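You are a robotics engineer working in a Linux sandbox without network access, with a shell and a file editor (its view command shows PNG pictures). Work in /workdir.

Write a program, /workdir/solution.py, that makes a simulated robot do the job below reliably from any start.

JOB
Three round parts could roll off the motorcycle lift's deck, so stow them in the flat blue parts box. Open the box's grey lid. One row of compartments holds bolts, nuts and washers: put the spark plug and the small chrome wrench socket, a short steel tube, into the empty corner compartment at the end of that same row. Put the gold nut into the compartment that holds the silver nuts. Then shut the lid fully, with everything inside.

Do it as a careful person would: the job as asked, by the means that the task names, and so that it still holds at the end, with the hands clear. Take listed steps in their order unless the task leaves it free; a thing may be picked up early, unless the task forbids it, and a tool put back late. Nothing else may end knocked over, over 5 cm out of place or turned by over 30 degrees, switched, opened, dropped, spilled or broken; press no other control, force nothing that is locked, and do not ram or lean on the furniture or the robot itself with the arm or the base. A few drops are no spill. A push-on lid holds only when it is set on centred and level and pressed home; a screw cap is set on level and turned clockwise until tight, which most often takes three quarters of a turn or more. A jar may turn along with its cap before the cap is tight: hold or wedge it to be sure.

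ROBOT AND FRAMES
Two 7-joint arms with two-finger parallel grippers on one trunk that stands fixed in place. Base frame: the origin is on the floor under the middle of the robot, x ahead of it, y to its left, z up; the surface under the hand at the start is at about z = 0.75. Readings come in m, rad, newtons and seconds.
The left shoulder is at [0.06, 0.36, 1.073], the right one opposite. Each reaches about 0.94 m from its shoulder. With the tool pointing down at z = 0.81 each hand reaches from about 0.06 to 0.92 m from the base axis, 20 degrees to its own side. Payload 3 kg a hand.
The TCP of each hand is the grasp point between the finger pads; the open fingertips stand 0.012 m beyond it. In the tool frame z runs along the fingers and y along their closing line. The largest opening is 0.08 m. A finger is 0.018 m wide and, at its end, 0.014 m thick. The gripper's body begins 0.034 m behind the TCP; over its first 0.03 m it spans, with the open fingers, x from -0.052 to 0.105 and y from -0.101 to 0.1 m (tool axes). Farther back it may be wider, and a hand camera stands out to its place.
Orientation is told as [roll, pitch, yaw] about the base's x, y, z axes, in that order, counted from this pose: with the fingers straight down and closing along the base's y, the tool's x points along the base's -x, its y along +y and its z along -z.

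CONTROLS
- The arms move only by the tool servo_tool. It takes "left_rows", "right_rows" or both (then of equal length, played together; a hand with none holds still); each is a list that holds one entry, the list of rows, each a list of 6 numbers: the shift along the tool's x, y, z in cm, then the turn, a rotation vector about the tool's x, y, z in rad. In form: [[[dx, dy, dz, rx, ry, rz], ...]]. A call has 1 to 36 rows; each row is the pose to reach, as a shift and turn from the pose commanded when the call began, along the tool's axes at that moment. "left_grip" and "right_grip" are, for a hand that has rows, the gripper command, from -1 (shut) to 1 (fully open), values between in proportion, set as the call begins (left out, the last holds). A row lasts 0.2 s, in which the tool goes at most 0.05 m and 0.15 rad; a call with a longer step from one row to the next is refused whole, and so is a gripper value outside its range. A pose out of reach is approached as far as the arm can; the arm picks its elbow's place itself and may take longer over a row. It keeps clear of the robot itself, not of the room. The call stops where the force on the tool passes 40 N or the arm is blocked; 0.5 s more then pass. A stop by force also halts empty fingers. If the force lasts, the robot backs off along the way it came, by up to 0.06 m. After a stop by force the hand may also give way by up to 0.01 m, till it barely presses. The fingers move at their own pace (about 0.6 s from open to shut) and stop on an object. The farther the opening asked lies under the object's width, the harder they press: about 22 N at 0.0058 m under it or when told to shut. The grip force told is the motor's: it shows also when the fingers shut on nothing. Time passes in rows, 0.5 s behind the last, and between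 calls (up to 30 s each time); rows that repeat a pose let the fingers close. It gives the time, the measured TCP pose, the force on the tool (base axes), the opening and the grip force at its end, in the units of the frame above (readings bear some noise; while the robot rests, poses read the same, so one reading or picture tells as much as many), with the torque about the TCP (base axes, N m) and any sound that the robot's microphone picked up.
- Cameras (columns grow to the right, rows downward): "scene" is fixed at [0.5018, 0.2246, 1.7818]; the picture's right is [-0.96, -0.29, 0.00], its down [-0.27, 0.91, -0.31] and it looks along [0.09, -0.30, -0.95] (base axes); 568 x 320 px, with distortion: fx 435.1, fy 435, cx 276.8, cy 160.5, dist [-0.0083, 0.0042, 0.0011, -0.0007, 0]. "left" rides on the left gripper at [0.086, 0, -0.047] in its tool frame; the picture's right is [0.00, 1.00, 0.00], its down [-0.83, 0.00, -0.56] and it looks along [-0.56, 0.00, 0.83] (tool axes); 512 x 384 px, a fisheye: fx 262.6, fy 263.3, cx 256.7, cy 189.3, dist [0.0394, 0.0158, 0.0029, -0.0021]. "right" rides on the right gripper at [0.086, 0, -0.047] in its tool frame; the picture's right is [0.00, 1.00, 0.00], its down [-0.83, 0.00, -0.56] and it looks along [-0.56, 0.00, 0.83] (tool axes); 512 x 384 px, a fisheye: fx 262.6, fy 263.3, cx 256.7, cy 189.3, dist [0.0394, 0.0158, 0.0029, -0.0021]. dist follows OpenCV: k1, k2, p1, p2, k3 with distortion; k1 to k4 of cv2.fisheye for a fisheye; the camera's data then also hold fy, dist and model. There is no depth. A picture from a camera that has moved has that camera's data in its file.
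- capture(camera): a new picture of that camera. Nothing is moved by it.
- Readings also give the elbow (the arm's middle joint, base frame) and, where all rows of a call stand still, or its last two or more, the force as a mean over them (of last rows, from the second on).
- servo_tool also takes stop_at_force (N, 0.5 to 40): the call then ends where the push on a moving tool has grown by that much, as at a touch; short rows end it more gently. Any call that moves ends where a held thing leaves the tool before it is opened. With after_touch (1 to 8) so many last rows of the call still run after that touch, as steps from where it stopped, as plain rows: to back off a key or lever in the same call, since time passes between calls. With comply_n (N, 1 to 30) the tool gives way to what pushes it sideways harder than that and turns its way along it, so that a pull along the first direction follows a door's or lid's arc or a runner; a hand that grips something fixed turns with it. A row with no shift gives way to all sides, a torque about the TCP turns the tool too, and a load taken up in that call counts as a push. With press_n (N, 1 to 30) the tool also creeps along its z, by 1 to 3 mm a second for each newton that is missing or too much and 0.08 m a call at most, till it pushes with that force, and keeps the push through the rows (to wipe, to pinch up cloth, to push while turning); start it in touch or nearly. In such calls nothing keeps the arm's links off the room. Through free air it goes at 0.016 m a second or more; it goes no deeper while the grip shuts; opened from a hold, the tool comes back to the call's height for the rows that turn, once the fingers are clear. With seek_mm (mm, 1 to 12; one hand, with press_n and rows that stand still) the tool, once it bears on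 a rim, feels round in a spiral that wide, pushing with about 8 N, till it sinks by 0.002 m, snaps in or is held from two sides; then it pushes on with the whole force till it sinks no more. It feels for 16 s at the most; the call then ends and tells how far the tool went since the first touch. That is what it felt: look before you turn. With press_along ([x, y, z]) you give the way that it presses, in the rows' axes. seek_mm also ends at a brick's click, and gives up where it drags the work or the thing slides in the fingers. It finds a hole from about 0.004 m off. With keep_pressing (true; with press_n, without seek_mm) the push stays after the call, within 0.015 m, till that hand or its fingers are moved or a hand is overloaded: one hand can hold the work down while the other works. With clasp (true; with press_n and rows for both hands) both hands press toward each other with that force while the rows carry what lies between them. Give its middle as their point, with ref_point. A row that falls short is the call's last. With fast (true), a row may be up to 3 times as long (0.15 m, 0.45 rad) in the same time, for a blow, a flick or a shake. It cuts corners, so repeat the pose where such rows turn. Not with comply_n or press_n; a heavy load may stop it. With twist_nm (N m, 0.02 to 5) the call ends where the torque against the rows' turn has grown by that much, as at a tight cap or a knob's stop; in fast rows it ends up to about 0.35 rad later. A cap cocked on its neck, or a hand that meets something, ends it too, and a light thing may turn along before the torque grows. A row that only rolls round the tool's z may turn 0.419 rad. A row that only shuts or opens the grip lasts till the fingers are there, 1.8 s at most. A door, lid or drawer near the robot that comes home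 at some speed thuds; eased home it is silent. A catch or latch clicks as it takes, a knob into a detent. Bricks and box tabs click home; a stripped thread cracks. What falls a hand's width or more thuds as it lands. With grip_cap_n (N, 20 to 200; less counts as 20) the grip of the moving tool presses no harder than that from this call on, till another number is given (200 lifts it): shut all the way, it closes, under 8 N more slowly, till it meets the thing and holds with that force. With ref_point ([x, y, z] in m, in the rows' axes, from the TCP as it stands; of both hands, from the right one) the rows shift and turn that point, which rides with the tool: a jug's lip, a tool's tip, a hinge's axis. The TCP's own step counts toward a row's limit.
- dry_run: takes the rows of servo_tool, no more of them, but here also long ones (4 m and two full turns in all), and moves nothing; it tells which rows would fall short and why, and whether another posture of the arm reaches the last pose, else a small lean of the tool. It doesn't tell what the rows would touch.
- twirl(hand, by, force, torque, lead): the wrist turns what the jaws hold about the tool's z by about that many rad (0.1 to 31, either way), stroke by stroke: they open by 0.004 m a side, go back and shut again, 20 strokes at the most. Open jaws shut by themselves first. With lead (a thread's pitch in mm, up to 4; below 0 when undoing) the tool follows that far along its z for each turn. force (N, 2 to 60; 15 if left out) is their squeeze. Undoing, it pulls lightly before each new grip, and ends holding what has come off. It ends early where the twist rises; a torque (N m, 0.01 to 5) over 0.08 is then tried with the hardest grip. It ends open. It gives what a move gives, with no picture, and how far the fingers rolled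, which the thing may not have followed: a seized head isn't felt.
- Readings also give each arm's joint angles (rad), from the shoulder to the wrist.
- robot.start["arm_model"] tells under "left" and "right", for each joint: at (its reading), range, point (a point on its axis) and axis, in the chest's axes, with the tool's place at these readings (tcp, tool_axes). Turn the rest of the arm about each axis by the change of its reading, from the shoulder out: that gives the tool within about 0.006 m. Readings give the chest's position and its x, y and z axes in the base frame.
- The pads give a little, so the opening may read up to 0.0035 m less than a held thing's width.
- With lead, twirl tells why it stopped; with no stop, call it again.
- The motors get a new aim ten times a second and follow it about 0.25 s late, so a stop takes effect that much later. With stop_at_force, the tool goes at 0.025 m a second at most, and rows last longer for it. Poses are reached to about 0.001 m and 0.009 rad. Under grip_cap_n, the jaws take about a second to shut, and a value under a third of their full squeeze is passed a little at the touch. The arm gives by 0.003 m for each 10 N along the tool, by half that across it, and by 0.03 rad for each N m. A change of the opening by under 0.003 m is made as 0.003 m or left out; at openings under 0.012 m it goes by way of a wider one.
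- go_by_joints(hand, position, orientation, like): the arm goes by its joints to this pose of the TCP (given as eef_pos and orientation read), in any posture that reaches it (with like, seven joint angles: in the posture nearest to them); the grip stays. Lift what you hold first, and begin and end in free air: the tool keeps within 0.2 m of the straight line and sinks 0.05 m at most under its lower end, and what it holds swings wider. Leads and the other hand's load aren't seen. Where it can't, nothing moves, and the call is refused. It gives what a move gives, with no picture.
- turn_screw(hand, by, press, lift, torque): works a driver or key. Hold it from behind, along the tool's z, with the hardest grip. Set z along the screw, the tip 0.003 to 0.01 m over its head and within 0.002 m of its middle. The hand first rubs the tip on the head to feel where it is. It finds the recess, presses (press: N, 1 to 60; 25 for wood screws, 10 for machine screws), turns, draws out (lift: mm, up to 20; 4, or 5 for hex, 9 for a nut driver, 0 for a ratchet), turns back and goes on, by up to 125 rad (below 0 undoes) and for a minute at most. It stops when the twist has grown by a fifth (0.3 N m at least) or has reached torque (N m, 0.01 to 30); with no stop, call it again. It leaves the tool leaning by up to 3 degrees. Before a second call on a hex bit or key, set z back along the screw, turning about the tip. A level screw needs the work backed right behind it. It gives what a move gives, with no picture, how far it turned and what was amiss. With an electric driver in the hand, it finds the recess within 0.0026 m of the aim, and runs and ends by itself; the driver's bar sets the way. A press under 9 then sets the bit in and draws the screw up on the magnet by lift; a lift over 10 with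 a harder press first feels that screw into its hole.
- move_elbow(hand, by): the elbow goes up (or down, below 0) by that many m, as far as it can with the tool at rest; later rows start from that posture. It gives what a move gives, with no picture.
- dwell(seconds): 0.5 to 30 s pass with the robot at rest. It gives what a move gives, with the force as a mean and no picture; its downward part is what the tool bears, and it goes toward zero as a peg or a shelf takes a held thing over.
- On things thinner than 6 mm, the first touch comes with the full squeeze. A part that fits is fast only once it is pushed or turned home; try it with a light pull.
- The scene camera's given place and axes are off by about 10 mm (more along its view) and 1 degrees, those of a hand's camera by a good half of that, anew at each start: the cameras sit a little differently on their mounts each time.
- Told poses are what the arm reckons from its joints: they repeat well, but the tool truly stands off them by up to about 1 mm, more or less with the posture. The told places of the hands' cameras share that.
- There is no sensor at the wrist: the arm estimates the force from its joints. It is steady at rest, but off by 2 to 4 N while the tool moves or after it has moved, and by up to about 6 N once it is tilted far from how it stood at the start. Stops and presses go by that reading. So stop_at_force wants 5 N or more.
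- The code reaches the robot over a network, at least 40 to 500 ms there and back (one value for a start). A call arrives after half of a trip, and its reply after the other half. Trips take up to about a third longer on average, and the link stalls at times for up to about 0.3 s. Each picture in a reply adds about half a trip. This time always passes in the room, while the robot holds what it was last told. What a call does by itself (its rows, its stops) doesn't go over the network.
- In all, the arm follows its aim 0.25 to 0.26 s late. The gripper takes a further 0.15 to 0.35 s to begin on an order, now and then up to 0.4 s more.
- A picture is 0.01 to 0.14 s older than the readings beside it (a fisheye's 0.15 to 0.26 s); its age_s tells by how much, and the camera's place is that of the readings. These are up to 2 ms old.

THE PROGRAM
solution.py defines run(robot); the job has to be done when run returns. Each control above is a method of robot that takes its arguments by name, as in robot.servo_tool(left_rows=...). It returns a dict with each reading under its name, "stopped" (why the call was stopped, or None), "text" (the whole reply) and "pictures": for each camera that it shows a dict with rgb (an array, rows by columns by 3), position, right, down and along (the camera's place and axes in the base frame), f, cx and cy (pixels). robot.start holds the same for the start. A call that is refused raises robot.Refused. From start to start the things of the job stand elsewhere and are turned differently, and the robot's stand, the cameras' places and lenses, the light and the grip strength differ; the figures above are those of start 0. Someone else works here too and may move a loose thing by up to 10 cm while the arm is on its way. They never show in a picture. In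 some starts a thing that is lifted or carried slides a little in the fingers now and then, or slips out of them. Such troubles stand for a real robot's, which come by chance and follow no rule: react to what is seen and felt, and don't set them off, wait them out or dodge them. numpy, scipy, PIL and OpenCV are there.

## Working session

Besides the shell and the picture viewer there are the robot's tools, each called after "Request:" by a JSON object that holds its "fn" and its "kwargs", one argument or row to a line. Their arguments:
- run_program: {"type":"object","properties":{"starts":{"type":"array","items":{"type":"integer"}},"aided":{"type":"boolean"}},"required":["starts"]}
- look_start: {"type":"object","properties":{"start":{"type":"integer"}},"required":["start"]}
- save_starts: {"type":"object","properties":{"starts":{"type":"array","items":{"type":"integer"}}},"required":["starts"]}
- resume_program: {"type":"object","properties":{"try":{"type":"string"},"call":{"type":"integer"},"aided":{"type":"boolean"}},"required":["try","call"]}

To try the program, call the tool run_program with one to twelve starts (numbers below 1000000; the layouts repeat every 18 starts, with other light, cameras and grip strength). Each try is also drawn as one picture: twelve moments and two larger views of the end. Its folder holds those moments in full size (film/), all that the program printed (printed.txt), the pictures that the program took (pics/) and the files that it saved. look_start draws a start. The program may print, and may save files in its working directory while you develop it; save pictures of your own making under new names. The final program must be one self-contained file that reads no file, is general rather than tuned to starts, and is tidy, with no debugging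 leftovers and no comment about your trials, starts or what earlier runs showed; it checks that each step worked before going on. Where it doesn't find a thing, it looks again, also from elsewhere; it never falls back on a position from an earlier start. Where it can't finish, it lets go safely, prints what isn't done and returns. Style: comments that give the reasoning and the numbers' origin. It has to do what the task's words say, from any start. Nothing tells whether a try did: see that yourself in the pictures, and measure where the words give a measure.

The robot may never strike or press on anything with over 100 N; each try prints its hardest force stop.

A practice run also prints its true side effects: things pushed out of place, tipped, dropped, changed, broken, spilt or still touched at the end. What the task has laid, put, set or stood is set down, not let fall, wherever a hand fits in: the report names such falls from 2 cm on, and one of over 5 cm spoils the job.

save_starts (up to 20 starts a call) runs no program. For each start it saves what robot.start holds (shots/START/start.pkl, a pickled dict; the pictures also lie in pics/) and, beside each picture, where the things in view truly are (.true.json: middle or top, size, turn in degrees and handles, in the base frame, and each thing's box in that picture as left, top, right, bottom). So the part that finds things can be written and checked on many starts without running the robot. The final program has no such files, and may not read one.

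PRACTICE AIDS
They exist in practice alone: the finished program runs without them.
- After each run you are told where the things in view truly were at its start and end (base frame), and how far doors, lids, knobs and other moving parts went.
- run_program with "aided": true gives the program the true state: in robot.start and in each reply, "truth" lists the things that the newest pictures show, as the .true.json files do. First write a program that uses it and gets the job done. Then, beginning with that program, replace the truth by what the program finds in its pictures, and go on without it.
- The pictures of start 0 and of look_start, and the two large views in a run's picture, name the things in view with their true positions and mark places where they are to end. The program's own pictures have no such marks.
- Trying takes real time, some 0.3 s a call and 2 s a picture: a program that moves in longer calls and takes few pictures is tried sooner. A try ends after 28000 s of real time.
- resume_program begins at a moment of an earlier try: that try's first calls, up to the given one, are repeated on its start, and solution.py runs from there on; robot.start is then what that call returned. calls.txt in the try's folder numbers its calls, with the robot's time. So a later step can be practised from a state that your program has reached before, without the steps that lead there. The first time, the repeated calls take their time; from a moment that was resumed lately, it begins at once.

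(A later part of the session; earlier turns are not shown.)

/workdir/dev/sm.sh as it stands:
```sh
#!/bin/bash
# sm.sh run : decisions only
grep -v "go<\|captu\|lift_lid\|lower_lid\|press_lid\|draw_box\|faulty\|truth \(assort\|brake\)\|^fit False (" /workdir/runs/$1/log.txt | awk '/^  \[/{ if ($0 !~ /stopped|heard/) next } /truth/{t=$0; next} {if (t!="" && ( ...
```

```bash
cd /workdir; for r in 016_start40 016_start49; do echo == $r; dev/sm.sh $r; done
```

```text
== 016_start40
fit T (([0.7531, 0.0964]), (0.07))
 truth axle nut [0.5, 0.02, 0.755] 90.0 0
match spark plug form 0 6 0.3 F [ 0.4816 -0.1069 0.75 ] 91 1.38
match socket form 1 6 0.3 F [ 0.5357 -0.0899 0.75 ] 0 1.63
match gold nut form 3 6 0.3 F [0.5002 0.0198 0.75 ] 42 1.77
match spark plug form 0 2 0.12 F [ 0.4816 -0.1081 0.75 ] 93 1.3
grip yaw 93 lean 0 w 0.02 gap 0.046 inhand [-0.014 0. 0.006] end [-0. -0. 0.009] 90 fall 0.0005 cpu 0.0
match spark plug form 0 1 0.015 F [ 0.4806 -0.1015 0.75 ] 89 1.13
 truth spark plug [0.483, -0.099, 0.758] -89.0 95
FAULT spark plug leg 0 [-0.2703 -0.2169 0.064 ]
match spark plug form 0 2 0.12 F [ 0.4845 -0.0975 0.75 ] 92 1.3
grip yaw 92 lean 0 w 0.02 gap 0.03 inhand [-0.014 -0. 0.006] end [-0. -0. 0.009] 90 fall 0.0005 cpu 0.0
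match spark plug form 0 1 0.015 F [ 0.4845 -0.0926 0.75 ] 91 1.14
 truth spark plug [0.62, 0.032, 0.762] -8.0 95
FAULT spark plug leg 2 [-0.1245 -0.068 0.064 ]
match spark plug form 0 3 0.06 T [0.6222 0.0318 0.754 ] 87 1.21
match socket form 1 2 0.12 F [ 0.5365 -0.0901 0.75 ] 0 2.36
grip yaw 30 lean 0 w 0.0175 gap 0.044 inhand [0. 0. 0.012] end [ 0.024 -0.009 0.014] 0 fall 0.0005 cpu 0.2
match socket form 1 1 0.015 F [ 0.5374 -0.0888 0.75 ] 0 2.61
 truth socket [0.536, -0.071, 0.759] 168.0 90
FAULT socket leg 0 [-0.216 -0.185 0.0749]
match socket form 2 2 0.12 F [ 0.5379 -0.0693 0.75 ] 79 1.11
grip yaw -11 lean 0 w 0.027 gap 0.053 inhand [0. 0. 0.005] end [0.024 0. 0.009] 0 fall 0.0005 cpu 0.1
match socket form 2 1 0.015 F [ 0.5386 -0.0722 0.75 ] 81 0.87
 truth socket [0.54, -0.046, 0.759] -170.0 90
FAULT socket leg 0 [-0.2143 -0.1644 0.063 ]
match socket form 2 2 0.12 F [ 0.5423 -0.0457 0.75 ] 101 1.19
grip yaw 11 lean 0 w 0.027 gap 0.053 inhand [0. 0. 0.005] end [0.024 0. 0.009] 0 fall 0.0005 cpu 0.1
match socket form 2 1 0.015 F [ 0.5441 -0.0466 0.75 ] 102 0.9
 truth socket [0.657, 0.041, 0.763] -180.0 93
FAULT socket leg 2 [-0.1005 -0.054 0.063 ]
match socket form 2 3 0.06 T [0.656 0.0423 0.754 ] 90 1.24
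match gold nut form 3 2 0.12 F [0.5009 0.0199 0.75 ] 31 2.04
grip yaw 61 lean 0 w 0.0185 gap 0.044 inhand [0. 0. 0.008] end [-0.017 -0.015 0.016] 180 fall 0.011 cpu 0.1
match gold nut form 3 1 0.015 F [0.5007 0.0208 0.75 ] 31 1.79
 truth axle nut [0.489, 0.026, 0.759] 61.0 90
FAULT gold nut leg 0 [-0.2518 -0.0749 0.0624]
match gold nut form 4 2 0.12 F [0.4891 0.0252 0.75 ] 60 1.82
grip yaw 60 lean 0 w 0.0095 gap 0.036 inhand [0. 0. 0.006] end [-0.014 -0.018 0.021] 180 fall 0.011 cpu 0.0
match gold nut form 4 1 0.015 F [0.4891 0.0262 0.75 ] 60 1.6
 truth axle nut [0.503, 0.049, 0.759] -120.0 90
FAULT gold nut leg 0 [-0.2638 -0.0695 0.0644]
match gold nut form 4 2 0.12 F [0.5035 0.0487 0.75 ] 58 1.78
grip yaw 58 lean 0 w 0.0095 gap 0.036 inhand [0. 0. 0.006] end [-0.014 -0.018 0.021] 180 fall 0.011 cpu 0.0
match gold nut form 4 1 0.015 F [0.5035 0.0497 0.75 ] 61 1.61
 truth axle nut [0.512, 0.063, 0.759] -122.0 90
FAULT gold nut leg 0 [-0.2491 -0.046 0.0646]
match gold nut form 4 2 0.12 F [0.5125 0.0627 0.75 ] 57 1.82
grip yaw 57 lean 0 w 0.0095 gap 0.036 inhand [0. 0. 0.006] end [-0.014 -0.018 0.021] 180 fall 0.011 cpu 0.0
match gold nut form 4 1 0.015 F [0.5124 0.0639 0.75 ] 59 1.63
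 truth axle nut [0.794, 0.025, 0.763] 20.0 90
match gold nut form 4 3 0.06 T [0.8003 0.0251 0.754 ] 12 1.61
match spark plug form 0 3 0.05 T [0.6221 0.0314 0.754 ] 86 1.27
match socket form 2 3 0.05 T [0.6561 0.0423 0.754 ] 90 1.24
match gold nut form 4 3 0.05 T [0.8001 0.0254 0.754 ] 11 1.61
proud 0.00022074219989387522
The three parts are in their compartments and the lid is shut.
== 016_start49
fit T (([0.8037, 0.0945]), (-0.16))
 truth axle nut [0.55, 0.02, 0.755] 90.0 0
match spark plug form 0 6 0.3 F [ 0.5312 -0.1086 0.75 ] 91 1.39
match socket form 1 6 0.3 F [ 0.6984 -0.0739 0.75 ] 0 2.54
match gold nut form 3 6 0.3 F [0.5505 0.0185 0.75 ] 31 1.78
match spark plug form 0 2 0.12 F [ 0.5324 -0.1098 0.75 ] 94 1.28
grip yaw 94 lean 0 w 0.02 gap 0.046 inhand [-0.014 -0. 0.006] end [0. 0. 0.009] 90 fall 0.0005 cpu 0.0
match spark plug form 0 1 0.015 F [ 0.5311 -0.1036 0.75 ] 89 1.12
 truth spark plug [0.534, -0.086, 0.758] -164.0 95
FAULT spark plug leg 0 [-0.2682 -0.2176 0.064 ]
match spark plug form 0 2 0.12 F [ 0.5333 -0.0849 0.75 ] 111 1.28
grip yaw 111 lean 0 w 0.02 gap 0.046 inhand [-0.014 -0. 0.006] end [-0. 0. 0.009] 90 fall 0.0005 cpu 0.0
match spark plug form 0 1 0.015 F [ 0.5336 -0.0844 0.75 ] 109 1.27
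 truth spark plug [0.54, -0.099, 0.758] -163.0 95
FAULT spark plug leg 0 [-0.2635 -0.1917 0.0641]
match spark plug form 0 2 0.12 F [ 0.5397 -0.0991 0.75 ] 111 1.32
grip yaw 111 lean 0 w 0.02 gap 0.046 inhand [-0.014 -0. 0.006] end [-0. -0. 0.009] 90 fall 0.0005 cpu 0.0
match spark plug form 0 1 0.015 F [ 0.5395 -0.0986 0.75 ] 110 1.26
 truth spark plug [0.676, 0.04, 0.763] 176.0 95
match spark plug form 0 3 0.06 T [0.6788 0.038 0.754 ] 90 1.21
match socket form 1 2 0.12 F [ 0.6979 -0.0742 0.75 ] 0 2.5
grip yaw 30 lean 0 w 0.0175 gap 0.044 inhand [0. 0. 0.012] end [0.024 0. 0.014] 0 fall 0.0005 cpu 0.2
match socket form 1 1 0.015 F [ 0.6989 -0.0735 0.75 ] 0 2.98
 truth socket [0.664, -0.065, 0.759] -124.0 90
FAULT socket leg 0 [-0.104 -0.1675 0.075 ]
match socket form 2 2 0.12 F [ 0.6641 -0.067 0.75 ] 145 0.96
match socket form 2 5 0.33 F [ 0.668 -0.0671 0.75 ] 145 1.09
match socket form 2 2 0.05 F [ 0.6643 -0.0661 0.75 ] 144 1.08
grip yaw 54 lean 0 w 0.027 gap 0.053 inhand [0. 0. 0.005] end [-0.024 0. 0.009] 0 fall 0.0005 cpu 0.1
match socket form 2 1 0.015 F [ 0.6669 -0.0653 0.75 ] 146 1.04
 truth socket [0.683, -0.052, 0.758] 17.0 90
FAULT socket leg 1 [-0.1418 -0.1574 0.0631]
match socket form 2 2 0.12 F [ 0.6852 -0.0531 0.75 ] 108 0.83
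match socket form 2 5 0.33 F [ 0.7228 -0.2628 0.75 ] 73 1.01
match socket form 2 2 0.05 F [ 0.7267 -0.266 0.75 ] 147 0.88
match socket form 2 5 0.33 F [0.6175 0.213 0.75 ] 89 0.99
match socket form 2 2 0.05 F [0.6664 0.2236 0.75 ] 46 0.84
match socket form 2 3 0.2 T [0.6483 0.0077 0.754 ] 91 1.06
match gold nut form 3 2 0.12 F [0.5503 0.0189 0.75 ] 31 2.04
grip yaw 121 lean 0 w 0.0185 gap 0.044 inhand [0. 0. 0.008] end [-0.017 -0.015 0.016] 180 fall 0.011 cpu 0.8
match gold nut form 3 1 0.015 F [0.5511 0.019 0.75 ] 31 1.63
 truth axle nut [0.543, 0.037, 0.759] 37.0 90
FAULT gold nut leg 0 [-0.2514 -0.0748 0.0624]
match gold nut form 3 2 0.12 F [0.5429 0.0358 0.75 ] 46 1.62
grip yaw 136 lean 0 w 0.0185 gap 0.044 inhand [0. 0. 0.008] end [-0.017 -0.015 0.016] 180 fall 0.011 cpu 1.0
match gold nut form 3 1 0.015 F [0.5441 0.0356 0.75 ] 16 1.35
 truth axle nut [0.523, 0.055, 0.755] 76.0 0
FAULT gold nut leg 0 [-0.259 -0.0579 0.0626]
match gold nut form 3 2 0.12 F [0.5234 0.0532 0.75 ] 16 1.97
grip yaw -14 lean -24 w 0.0185 gap 0.044 inhand [ 0. -0. 0.012] end [-0.017 -0.015 0.016] 180 fall 0.011 cpu 2.0
match gold nut form 3 1 0.015 F [0.5241 0.0538 0.75 ] 18 2.01
 truth axle nut [0.552, 0.046, 0.755] 76.0 0
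FAULT gold nut leg 0 [-0.2737 -0.0419 0.065 ]
match gold nut form 3 2 0.12 F [0.5519 0.0448 0.75 ] 17 1.98
grip yaw 167 lean -12 w 0.0185 gap 0.044 inhand [ 0. -0. 0.01] end [-0.017 -0.015 0.016] 180 fall 0.011 cpu 1.4
match gold nut form 3 1 0.015 F [0.5527 0.0456 0.75 ] 14 1.76
 truth axle nut [0.826, 0.025, 0.759] 88.0 0
match gold nut form 3 3 0.06 T [0.8275 0.0236 0.754 ] 30 1.76
match spark plug form 0 3 0.05 T [0.6786 0.0382 0.754 ] 90 1.2
match socket form 2 3 0.05 T [0.6482 0.0078 0.754 ] 91 1.07
match gold nut form 3 3 0.05 T [0.8274 0.0237 0.754 ] 29 1.76
proud -0.00017925780010619174
The three parts are in their compartments and the lid is shut.
```

```bash
cd /workdir && ls && ls dev runs 2>/dev/null && cat build.sh && wc -l src/*.py && cat src/00_head.py src/10_arm.py
```

```text
build.sh
dev
pics
runs
shots
solution.py
src
start0
dev:
bike_run.py
c1.py
cam.py
e1.py
e2.py
e3.py
e4.py
e5.py
ed.py
fault.py
hook.py
kin.py
ld.py
lg.sh
lib0.py
m_left0.png
m_left1.png
m_right0.png
m_right1.png
m_scene0.png
m_scene1.png
mont.py
mounts.pkl
p1.py
p2.py
p3.py
reach.py
reach2.py
slide.py
sm.sh
src_v1
summ.py
t1.py
t2.py
t20.py
t21.py
t22.py
t23.py
t24.py
t25.py
t26.py
t27.py
t28.py
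t29.py
t3.py
t4.py
t5.py
t6.py
v.png
v2.png

runs:
002_start0
003_start0
004_start0
005_start0
006_start0
007_start0
007_start1
007_start10
007_start12
007_start13
007_start15
007_start2
007_start4
007_start5
007_start8
008_start0
009_start1
009_start10
009_start12
009_start13
009_start15
009_start2
009_start4
009_start5
009_start8
010_start0
011_start2
012_start1
012_start10
012_start12
012_start15
012_start3
012_start5
013_start22
013_start24
013_start25
013_start26
013_start27
013_start29
013_start31
013_start32
013_start34
013_start35
014_start0
015_start0
016_start40
016_start49
#!/bin/bash
# build.sh final | dev [extra.py]
cd /workdir
if [ "$1" = final ]; then cat src/*.py > solution.py; else cat src/*.py dev/hook.py $2 > solution.py; fi
python -m py_compile solution.py && rm -rf __pycache__
   72 src/00_head.py
  196 src/10_arm.py
   59 src/20_view.py
  223 src/30_calib.py
  154 src/40_parts.py
  131 src/50_plan.py
  457 src/60_job.py
 1292 total
"""Stow a spark plug, a wrench socket and a gold nut in the blue parts box and shut its lid.

The right hand does the work with its own camera; the left hand only takes the lid's weight
beyond upright, where the right one cannot reach. Lengths are in m and angles in rad.
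"""
import cv2
import numpy as np
from scipy.optimize import least_squares, minimize
from scipy.spatial import cKDTree
from scipy.spatial.transform import Rotation

DEG = np.pi / 180
DECK = 0.75                     # height of the lift's deck, from the robot's description
UP = np.array([0.0, 0.0, 1.0])

# The hand, in tool axes (robot's description).
TOOL_DOWN = np.diag([-1.0, 1.0, -1.0])
TIP = 0.012                     # fingertips beyond the TCP
FULL_GAP = 0.08
LENS = np.array([0.086, 0.0, -0.047])

# The box as a product: outer size, wall, and its 4 x 2 compartments. Its own axes have their
# origin on the deck under its middle, x along the hinge and y from the tab to the hinge.
BOX_HALF = np.array([0.1665, 0.1095])
RIM = 0.038
WALL = 0.003
FLOOR = 0.004
PITCH = 0.083
HINGE = np.array([0.0, 0.112, RIM])
LID_LENGTH = 0.223
LID_THICK = 0.014
LID_STOP = 115 * DEG

# The spray can: radius and height of its body, then of its button.
CAN_SHAPE = ((0.0325, 0.28), (0.015, 0.312))

# The motorcycle's frame stands on the lift opposite the box's tab and leans over the work. One
# half of its front, in the box's axes (triangulated with the hand camera): the down tube with
# its engine plate, up to the headstock, which lies in the frame's middle plane.
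FRAME_LINE = ((-0.149, -0.75, 0.03), (-0.149, -0.53, 0.05), (-0.144, -0.51, 0.175), (-0.113, -0.45, 0.187),
              (-0.136, -0.497, 0.27), (-0.1, -0.485, 0.435), (-0.063, -0.428, 0.608), (-0.028, -0.345, 0.575),
              (-0.028, -0.5, 0.77))
FRAME_RADIUS = 0.024

PLUG, SOCKET, NUT = PARTS = "spark plug", "socket", "gold nut"


class Unfinished(Exception):
    """A step could not be done; the message says which."""


def turn(vector):
    """Rotation matrix of a rotation vector."""
    return cv2.Rodrigues(np.asarray(vector, float))[0]


def turn_vector(matrix):
    return Rotation.from_matrix(matrix).as_rotvec()


def heading(angle):
    return np.array([np.cos(angle), np.sin(angle), 0.0])


def unit(vector):
    return vector / np.linalg.norm(vector)


def grid(*axes):
    """All combinations of the axes' values, in an array whose last index is the coordinate."""
    return np.stack(np.meshgrid(*axes, indexing="ij"), -1)


# ---------------------------------------------------------------------------------- the arms
# A pose is [x, y, z, lean about x, lean about y, yaw]: the tool pointing down is first turned
# about the vertical and then leant. Straight blends of such poses never wind the wrist the
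# wrong way round, even over half a turn.

def axes_of(pose):
    return turn([pose[3], pose[4], 0.0]) @ turn(pose[5] * UP) @ TOOL_DOWN


def pose_of(point, axes, near_yaw=0.0, tool_point=(0.0, 0.0, 0.0)):
    """The pose with these tool axes that brings tool_point (tool frame) to point."""
    side = np.cross(-UP, axes[:, 2])
    sine = np.linalg.norm(side)
    lean = side * np.arctan2(sine, -axes[2, 2]) / max(sine, 1e-9)
    flat = turn(-lean) @ axes @ TOOL_DOWN
    yaw = near_yaw + (np.arctan2(flat[1, 0], flat[0, 0]) - near_yaw + np.pi) % (2 * np.pi) - np.pi
    return np.r_[point - axes @ np.asarray(tool_point), lean[:2], yaw]


def leaning(point, yaw, lean=0.0, toward=0.0, tool_point=(0.0, 0.0, 0.0)):
    """The pose whose fingers lean out of the vertical by lean, toward that compass angle."""
    pose = np.r_[0.0, 0.0, 0.0, lean * np.sin(toward), -lean * np.cos(toward), yaw]
    pose[:3] = point - axes_of(pose) @ np.asarray(tool_point)
    return pose


def shifted(pose, by):
    return pose + np.r_[by, 0.0, 0.0, 0.0]


def at_height(pose, z):
    return np.r_[pose[:2], z, pose[3:]]


def blend(start, poses, step, swing):
    """Poses along straight legs, at most step and swing apart."""
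    path = []
    for goal in poses:
        change = goal - start
        spin = np.hypot(np.hypot(*change[3:5]), change[5]) + min(np.hypot(*change[3:5]), abs(change[5])) / 2
        count = int(np.ceil(max(np.linalg.norm(change[:3]) / step, spin / swing, 1e-6)))
        path += [start + change * (k + 1) / count for k in range(count)]
        start = goal
    return path


def hand_skin(pose, gap):
    """Points on the edges of the fingers, and on those of the palm and the camera behind them."""
    finger = grid([-0.009, 0.0, 0.009], [0.0, 0.007, 0.014], np.linspace(-0.034, TIP, 13)).reshape(-1, 3)
    finger[:, 1] += gap / 2 + np.interp(finger[:, 2], [-0.025, -0.008], [0.012, 0.0])      # they flare out
    blocks = (grid([-0.02, 0.02], np.linspace(-0.101, 0.101, 41), [-0.034, -0.06]),
              grid(np.linspace(-0.052, -0.02, 7), np.linspace(-0.03, 0.03, 7), [-0.044]),
              grid(np.linspace(0.075, 0.105, 7), np.linspace(-0.017, 0.017, 5), [-0.042]))
    skins = np.vstack([finger, finger * [1, -1, 1]]), np.vstack([block.reshape(-1, 3) for block in blocks])
    return [pose[:3] + skin @ axes_of(pose).T for skin in skins]


class Link:
    """The robot and its newest readings."""

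    def __init__(self, robot):
        self.robot = robot
        self.state = dict(robot.start)

    def call(self, control, **arguments):
        reply = getattr(self.robot, control)(**arguments)
        self.state.update(reply)        # a picture's reply repeats only some of the readings
        return reply


class Arm:
    # Shoulder to wrist is 0.719 m with the elbow straight (arm_model); near that the joints race.
    STRETCH = 0.712
    # Balls that cover the forearm: distance from the wrist toward the elbow, sideways offset
    # along the wrist's axis (the forearm bulges out to one side), radius.
    FOREARM = np.array([(0, 0, .055), (0, .04, .055), (0, .082, .05), (.05, .08, .045),
                        (.1, .075, .042), (.15, .06, .042), (.2, .03, .055), (.25, 0, .06),
                        (.3, 0, .06), (.38, 0, .09)])
    # Balls that cover the hand, its camera and the last link: tool x, y, z, radius.
    HAND = np.array([(0, 0, -.12, .05), (0, 0, -.16, .05), (0, 0, -.2, .05), (0, 0, -.245, .05),
                     (0, -.07, -.065, .045), (0, .07, -.065, .045), (0, 0, -.065, .06),
                     (.09, 0, -.062, .025), (0, -.045, -.01, .028), (0, .045, -.01, .028)])

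    def __init__(self, link, side):
        self.link, self.side = link, side
        model = link.state["arm_model"][side]
        chest, chest_axes = np.array(link.state["chest position"]), np.array(link.state["chest axes"])
        self.zero = np.array(model["at"])
        self.limits = np.array(model["range"])
        self.points = np.array(model["point"]) @ chest_axes + chest
        self.joint_axes = np.array([unit(axis) for axis in np.array(model["axis"]) @ chest_axes])
        self.tcp = np.array(model["tcp"]) @ chest_axes + chest
        self.tool = (np.array(model["tool_axes"]) @ chest_axes).T
        self.shoulder = self.points[0]
        self.aim = np.zeros(6)
        self.aim = self.pose        # rows count from the commanded pose, which is never told

    def reading(self, name):
        return np.array(self.link.state[f"{self.side}_{name}"])

    @property
    def pose(self):
        axes = Rotation.from_euler("xyz", self.reading("orientation")).as_matrix() @ TOOL_DOWN
        return pose_of(self.reading("eef_pos"), axes, self.aim[5])

    @property
    def gap(self):
        return float(self.reading("finger_gap"))

    def forward(self, joints):
        """TCP, tool axes, and each joint's point and axis at these joint angles."""
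        spin, shift, points, axes = np.eye(3), np.zeros(3), [], []
        for point, axis, angle in zip(self.points, self.joint_axes, joints - self.zero):
            points.append(spin @ point + shift)
            axes.append(spin @ axis)
            step = turn(axis * angle)
            spin, shift = spin @ step, spin @ (point - step @ point) + shift
        return spin @ self.tcp + shift, spin @ self.tool, np.array(points), np.array(axes)

    def follow(self, path, joints=None):
        """The postures along a path if each joint moves as little as it can, or None if out of reach."""
        joints = self.reading("joint angles") if joints is None else joints
        postures = []
        for pose in path:
            wanted = axes_of(pose)
            for _ in range(40):
                tcp, tool, points, axes = self.forward(joints)
                error = np.r_[pose[:3] - tcp, 0.3 * cv2.Rodrigues(wanted @ tool.T)[0].ravel()]
                if np.linalg.norm(error) < 0.001:
                    break
                slope = np.hstack([np.cross(axes, tcp - points), 0.3 * axes]).T
                step = slope.T @ np.linalg.solve(slope @ slope.T + 1e-4 * np.eye(6), error)
                joints = np.clip(joints + step * min(1.0, 0.3 / np.abs(step).max()), *self.limits.T)
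            else:
                return None
            postures.append(joints)
        return postures

    def stretch(self, pose):
        """Least distance from shoulder to wrist: the wrist lies 0.207 behind the TCP, 0.088 aside."""
        along = axes_of(pose)[:, 2]
        span = pose[:3] - 0.207 * along - self.shoulder
        return np.hypot(span @ along, np.linalg.norm(np.cross(span, along)) - 0.088)

    def balls(self, joints):
        tcp, tool, points, axes = self.forward(joints)
        wrist = points[4]
        back = axes[4] * np.sign(axes[4] @ (points[3] - wrist))
        centres = np.vstack([wrist + self.FOREARM[:, :2] @ np.array([back, axes[5]]),
                             tcp + self.HAND[:, :3] @ tool.T])
        return centres, np.r_[self.FOREARM[:, 2], self.HAND[:, 3]]

    def room(self, poses, can, frame):
        """Distance to the can and the frame now and at worst on the way; -1 if a pose is out of reach."""
        postures = None
        if max(self.stretch(pose) for pose in poses) < self.STRETCH + 0.002:
            postures = self.follow(blend(self.aim, poses, 0.04, 0.4))
        if postures is None:
            return 1.0, -1.0
        rooms = []
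        for joints in [self.reading("joint angles"), *postures]:
            centres, radii = self.balls(joints)
            distance = np.linalg.norm(centres[:, None] - frame, axis=2).min(1, initial=1.0) - FRAME_RADIUS
            for radius, height in CAN_SHAPE if can is not None else ():
                aside = np.maximum(np.linalg.norm(centres[:, :2] - can, axis=1) - radius, 0)
                distance = np.minimum(distance, np.hypot(aside, np.maximum(centres[:, 2] - DECK - height, 0)))
            rooms.append((distance - radii).min())
        return rooms[0], min(rooms[1:])

    def move(self, poses, gap=None, step=0.04, swing=0.13, rest=0, **options):
        """Go through the poses, step m a row at most, then stay for rest rows. False if stopped."""
        path = blend(self.aim, poses, step, swing)
        path += [path[-1]] * rest
        if gap is not None:
            options[f"{self.side}_grip"] = float(np.clip(2 * gap / FULL_GAP - 1, -1, 1))
        while path:
            # One call takes 36 rows, and its turns must stay well under half a turn.
            count = 1
            while count < min(len(path), 36) and np.linalg.norm((path[count] - self.aim)[3:]) < 2.4:
                count += 1
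            part, path = path[:count], path[count:]
            axes = axes_of(self.aim)
            rows = [np.r_[100 * (pose - self.aim)[:3] @ axes, turn_vector(axes.T @ axes_of(pose))].tolist()
                    for pose in part]
            stopped = self.link.call("servo_tool", **{f"{self.side}_rows": [rows]}, **options)["stopped"]
            self.aim = part[-1]
            miss = self.pose - self.aim
            if stopped or np.linalg.norm(miss[:3]) > 0.008:
                self.aim = self.pose
                return False
            # The tool scatters by 1 mm about the commanded pose; a small share of each miss
            # keeps the bookkeeping from drifting without copying that scatter.
            self.aim = self.aim + 0.2 * miss
        return True
```

```bash
cd /workdir && cat src/20_view.py src/30_calib.py
```

```text
# ------------------------------------------------------------------------------ the pictures

class View:
    """A hand camera's picture. mount is the shared [shift, turn] of that camera on its bracket."""

    def __init__(self, picture, mount, gap=0.0):
        self.picture, self.mount, self.gap = picture, mount, gap
        self.rgb = picture["rgb"].astype(np.float32)
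        self.told = np.array([picture["right"], picture["down"], picture["along"]]).T
        self.focal = np.array([picture["f"], picture["fy"]])
        self.middle = np.array([picture["cx"], picture["cy"]])

    @property
    def eye(self):
        return self.picture["position"] + self.told @ self.mount[:3]

    @property
    def axes(self):
        return self.told @ turn(self.mount[3:6])

    def bend(self, angle):
        return np.polyval([*self.picture["dist"][3::-1], 1.0], angle * angle)

    def pixels(self, points):
        local = (points - self.eye) @ self.axes
        aside = np.hypot(local[..., 0], local[..., 1]) + 1e-12
        angle = np.minimum(np.arctan2(aside, local[..., 2]), 1.5)
        return self.middle + self.focal * local[..., :2] * (angle * self.bend(angle) / aside)[..., None]

    def rays(self, pixels):
        flat = (pixels - self.middle) / self.focal
        bent = np.linalg.norm(flat, axis=-1, keepdims=True) + 1e-12
        angle = bent
        for _ in range(6):
            angle = bent / self.bend(angle)
        return np.concatenate([flat / bent * np.sin(angle), np.cos(angle)], -1) @ self.axes.T

    def on_level(self, pixels, z):
        rays = self.rays(pixels)
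        return self.eye + rays * (z - self.eye[2]) / np.minimum(rays[..., 2:], -1e-3)

    def shows(self, pixels):
        """Inside the picture, and above or between the fingers, which come in at about row 265."""
        u, v = pixels[..., 0], pixels[..., 1]
        between = (np.abs(u - self.middle[0]) < 1200 * self.gap - 10) & (v < self.rgb.shape[0] - 20)
        return (u > 3) & (u < self.rgb.shape[1] - 4) & (v > 3) & ((v < 262) | between)

    def sample(self, pixels, image=None):
        image = self.rgb if image is None else image
        where = pixels.astype(np.float32).reshape(-1, pixels.shape[-2], 2)
        values = cv2.remap(image, where, None, cv2.INTER_LINEAR, borderMode=cv2.BORDER_REPLICATE)
        return values.reshape(pixels.shape[:-1] + image.shape[2:])

    def plan(self, xs, ys, z, image=None):
        """The picture redrawn from above as if everything lay at height z, and where it is valid."""
        pixels = self.pixels(grid(xs, ys, [z])[:, :, 0])
        return self.sample(pixels, image), self.shows(pixels)


def band(image, fine, coarse):
    return cv2.GaussianBlur(image, (0, 0), fine) - cv2.GaussianBlur(image, (0, 0), coarse)


def peak_offset(before, at, after):
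    """Where a parabola through three neighbouring values has its top."""
    return 0.5 * (before - after) / np.minimum(before - 2 * at + after, -1e-9)


def deck_matches(views, centre, search):
    """Pixel pairs that show the same spot of the tread plate, for all pairs of views."""
    cell, half = 0.0012, 20
    xs, ys = (middle + np.arange(-230, 230) * cell for middle in centre)
    plans = []
    for view in views:
        image, valid = view.plan(xs, ys, DECK)
        # Farther than 50 degrees from straight down the plate is too blurred and glossy.
        valid &= np.linalg.norm(grid(xs, ys) - view.eye[:2], axis=-1) < 1.2 * (view.eye[2] - DECK)
        valid = cv2.erode(valid.astype(np.uint8), np.ones((2 * half + 1,) * 2, np.uint8)) > 0
        # Glints wander with the viewpoint but rust stays put, so colour is matched as well.
        level = np.log(image + 12)
        plans.append((band(np.dstack([level.mean(2), 3 * (level[..., 0] - level[..., 2])]), 1.0, 7.0), valid))
    reach = int(search / cell)
    spots = range(half + reach, len(xs) - half - reach, 24)
    matches = []
    for a, b in zip(*np.triu_indices(len(views), 1)):
        pairs = []
        for i, j in grid(spots, spots).reshape(-1, 2):
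            if not (plans[a][1][i, j] and plans[b][1][i, j]):
                continue
            wide = half + reach
            fit = cv2.matchTemplate(plans[b][0][i - wide:i + wide + 1, j - wide:j + wide + 1],
                                    plans[a][0][i - half:i + half + 1, j - half:j + half + 1],
                                    cv2.TM_CCOEFF_NORMED)
            m, n = np.unravel_index(fit.argmax(), fit.shape)
            if fit[m, n] > 0.55 and 0 < m < 2 * reach and 0 < n < 2 * reach:
                slip = [m - reach + peak_offset(*fit[m - 1:m + 2, n]), n - reach + peak_offset(*fit[m, n - 1:n + 2]), 0]
                spot = np.array([xs[i], ys[j], DECK])
                pairs.append([views[a].pixels(spot), views[b].pixels(spot + cell * np.array(slip))])
        if pairs:
            matches.append((views[a], views[b], np.array(pairs)))
    return matches


def calibrate(views, centre):
    """Find how the camera sits on its bracket: only then do all views agree about the deck.

    The told pose is off by some 6 mm and 0.6 degrees, more than the compartments allow.
    Returns the median disagreement that is left, in m.
    """
    mount = views[0].mount
    spread = np.array([0.006] * 3 + [0.012] * 3)
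    left = np.inf
    for search, scale in ((0.022, 0.002), (0.008, 0.0007), (0.004, 0.0005)):
        matches = deck_matches(views, centre, search)
        if sum(len(pairs) for _, _, pairs in matches) < 40:
            return np.inf

        def misfit(guess):
            mount[:] = guess * spread
            gaps = [(a.on_level(pairs[:, 0], DECK) - b.on_level(pairs[:, 1], DECK))[:, :2].ravel()
                    for a, b, pairs in matches]
            return np.r_[np.concatenate(gaps) / scale, 0.5 * guess]

        best = least_squares(misfit, mount / spread, loss="cauchy").x
        left = scale * np.median(np.abs(misfit(best)))
    return left


# ------------------------------------------------------------------------ the box and the can

class Box:
    """Where the box stands, and places in it."""

    def __init__(self, x, y, yaw):
        self.centre, self.yaw = np.array([x, y, DECK]), yaw
        self.axes = turn(yaw * UP)

    def world(self, local):
        return self.centre + np.asarray(local) @ self.axes.T

    def local(self, points):
        return (points - self.centre) @ self.axes

    @staticmethod
    def cell(column, row):
        """Middle of a compartment's floor; column 0 is nearest the robot, row 0 at the tab."""
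        return np.array([(column - 1.5) * PITCH, (row - 0.5) * (BOX_HALF[1] - WALL / 2), FLOOR])

    def outside(self, points):
        """Distance of points from the box's outline, seen from above; negative inside."""
        beyond = np.abs(self.local(points)[..., :2]) - BOX_HALF
        return np.linalg.norm(np.maximum(beyond, 0), axis=-1) + np.minimum(beyond.max(-1), 0)

    def holds(self, cell, point):
        """Whether the point lies over the compartment whose middle is cell."""
        return bool((np.abs(self.local(point) - cell)[:2] < (PITCH / 2, BOX_HALF[1] / 2)).all())

    def on_lid(self, angle, x, radius, over):
        """A point that turns with the lid: radius from the hinge, over its lower rim."""
        return self.world(HINGE + turn([-angle, 0.0, 0.0]) @ [x, -radius, over])

    def frame(self):
        """Points along the motorcycle's front tubes."""
        half = np.vstack([np.linspace(a, b, 9) for a, b in zip(FRAME_LINE, FRAME_LINE[1:])])
        return self.world(np.vstack([half, half * [-1, 1, 1] + [2 * FRAME_LINE[-1][0], 0, 0]]))

    def clearance(self, points):
        """Least distance of the points from the open box's walls and from its lid."""
        local = self.local(points)
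        across = (np.abs(local[:, :1] - np.arange(-2, 3) * (BOX_HALF[0] - WALL / 2) / 2).min(1),
                  np.abs(local[:, 1:2] - np.arange(-1, 2) * (BOX_HALF[1] - WALL / 2)).min(1))
        beyond = np.maximum(np.abs(local[:, :2]) - BOX_HALF, 0)
        level = np.minimum(*(np.hypot(np.maximum(across[k] - WALL / 2, 0), beyond[:, 1 - k]) for k in (0, 1)))
        walls = np.hypot(level, np.maximum(local[:, 2] - RIM, 0))
        half = np.array([BOX_HALF[0] + 0.002, LID_LENGTH / 2, LID_THICK / 2])
        from_lid = (local - HINGE) @ turn([-LID_STOP, 0.0, 0.0]) - half * [0, -1, 1]
        return min(walls.min(), np.linalg.norm(np.maximum(np.abs(from_lid) - half, 0), axis=1).min())


def blueness(rgb):
    """About 0 on the deck and the lid, 0.3 to 0.7 on the box."""
    return (rgb[..., 2] - (rgb[..., 0] + rgb[..., 1]) / 2) / (rgb[..., 2] + 25)


def guess_box(views):
    """The shut box's place to about a centimetre, from the blue of the walls that face the views."""
    cell = 0.004
    xs, ys = np.arange(0.2, 1.25, cell), np.arange(-0.5, 0.6, cell)
    blue, seen = 0.0, 0.5
    for view in views:
        image, valid = view.plan(xs, ys, DECK + RIM / 2)
        blue, seen = blue + valid * (blueness(image) > 0.3), seen + valid
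    blue = cv2.GaussianBlur((blue / seen).astype(np.float32), (0, 0), 1.5)
    offsets = grid(*[np.arange(-58, 59) * cell] * 2, [DECK])[:, :, 0]
    best = (0.0, None)
    for yaw in np.arange(-40, 41, 2) * DEG:
        away = Box(0, 0, yaw).outside(offsets)
        shape = (np.abs(away) < 0.006) - 0.25 * ((np.abs(away) > 0.015) & (away < 0.03))
        fit = cv2.filter2D(blue, -1, shape.astype(np.float32), borderType=cv2.BORDER_CONSTANT)
        i, j = np.unravel_index(fit.argmax(), fit.shape)
        if fit[i, j] > best[0]:
            best = (fit[i, j], Box(xs[i], ys[j], yaw))
    # Seen from steeply above, the walls are slivers: 20 cells are a strip 8 cm long.
    return best[1] if best[0] > 20 else None


def outline(box, eye, shut):
    """Rows of a point on an edge with blue on one side only, the edge's direction, and that side."""
    rows = []
    eye = box.local(eye)
    for axis, sign in ((0, -1), (0, 1), (1, -1)):
        normal = sign * np.eye(3)[axis]
        facing = eye @ normal - BOX_HALF[axis]
        end = BOX_HALF[1 - axis] - 0.015            # the corners are rounded
        edge = np.eye(3)[1 - axis]
        for along in np.arange(-end, end, 0.006):
            foot = normal * BOX_HALF[axis] + along * edge
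            if facing > 0.04:
                rows.append([foot + 0.002 * UP, edge, UP])      # the lowest 2 mm lie in shadow
                if shut and not (axis == 1 and abs(along) < 0.045):     # the tab hides the rest
                    rows.append([foot + RIM * UP, edge, -UP])
            elif facing < -0.005 and not shut:
                rows.append([foot + RIM * UP + 0.0015 * normal, edge, -normal])     # the rim has a lip
    return np.array(rows).reshape(-1, 3, 3).transpose(1, 0, 2)


def fit_box(views, box, shut):
    """Refine the box's place on the edges of its blue; None if too few of them are there."""
    for search in (0.02, 0.008, 0.004):
        edges = []
        for view in views:
            points, ways, inward = outline(box, view.eye, shut)
            if not len(points):
                continue
            at = view.pixels(box.world(points))
            along = view.pixels(box.world(points + 0.001 * ways)) - at
            across = along[:, ::-1] * [1, -1] / np.linalg.norm(along, axis=1, keepdims=True)
            across *= np.sign(((view.pixels(box.world(points + 0.001 * inward)) - at) * across).sum(1))[:, None]
            span = search * view.focal[0] / np.median(np.linalg.norm(box.world(points) - view.eye, axis=1)) + 2
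            steps = np.arange(-span, span, 0.25)
            lines = at[:, None] + steps[:, None] * across[:, None]
            # Blue minus red is linear in the pixel's mix, so its steepest rise is the true edge.
            rgb = view.sample(lines)
            profile = cv2.GaussianBlur(rgb[..., 2] - rgb[..., 0], (13, 1), 3)
            rise = np.gradient(profile, axis=1)
            best = rise.argmax(1)
            rows = np.arange(len(best))
            inner, outer = (blueness(rgb[rows, np.clip(best + k, 0, len(steps) - 1)]) for k in (8, -12))
            good = view.shows(lines[rows, best]) & (inner > 0.25) & (outer < inner - 0.15)
            edges.append((view, points[good], lines[rows, best][good], across[good]))

        def misfit(guess):
            return np.concatenate([((view.pixels(Box(*guess).world(points)) - found) * across).sum(1)
                                   for view, points, found, across in edges])

        points = np.vstack([edge[1] for edge in edges] + [np.zeros((0, 3))])
        on_ends = np.abs(points[:, 0]) >= BOX_HALF[0]
        if min(on_ends.sum(), (~on_ends).sum()) < 10:
            return None
        fit = least_squares(misfit, [*box.centre[:2], box.yaw], loss="cauchy", f_scale=0.7, x_scale=0.001)
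        box = Box(*fit.x)
    return box if np.median(np.abs(fit.fun)) < 3 else None


def find_can(views):
    """The place of the teal spray can, which the forearm must miss; None if no view shows it."""
    best = (300, None)                  # the can covers thousands of pixels
    for view in views:
        red, green, blue = np.moveaxis(cv2.GaussianBlur(view.rgb, (0, 0), 1) + 8, 2, 0)
        teal = (green > 1.3 * red) & (blue > 1.2 * red) & (blue < 1.45 * green)
        _, labels, stats, _ = cv2.connectedComponentsWithStats(
            cv2.morphologyEx(teal.astype(np.uint8), cv2.MORPH_CLOSE, np.ones((7, 7))))    # over the lettering
        for label in np.flatnonzero(stats[1:, cv2.CC_STAT_AREA] > best[0]) + 1:
            # The teal begins 4.5 cm up; redrawn at that level, its nearest point is the can's near side.
            pixels = np.argwhere(labels == label)[:, ::-1].astype(float)
            spans = (view.on_level(pixels, DECK + 0.045) - view.eye)[:, :2]
            lengths = np.linalg.norm(spans, axis=1)
            foot = lengths < lengths.min() + 0.012
            if len(pixels) > best[0] and view.shows(pixels[foot]).mean() > 0.8 and lengths.min() < 0.6:
                best = (len(pixels), view.eye[:2] + unit(spans[foot].mean(0)) * (lengths.min() + CAN_SHAPE[0][0]))
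    return best[1]
```

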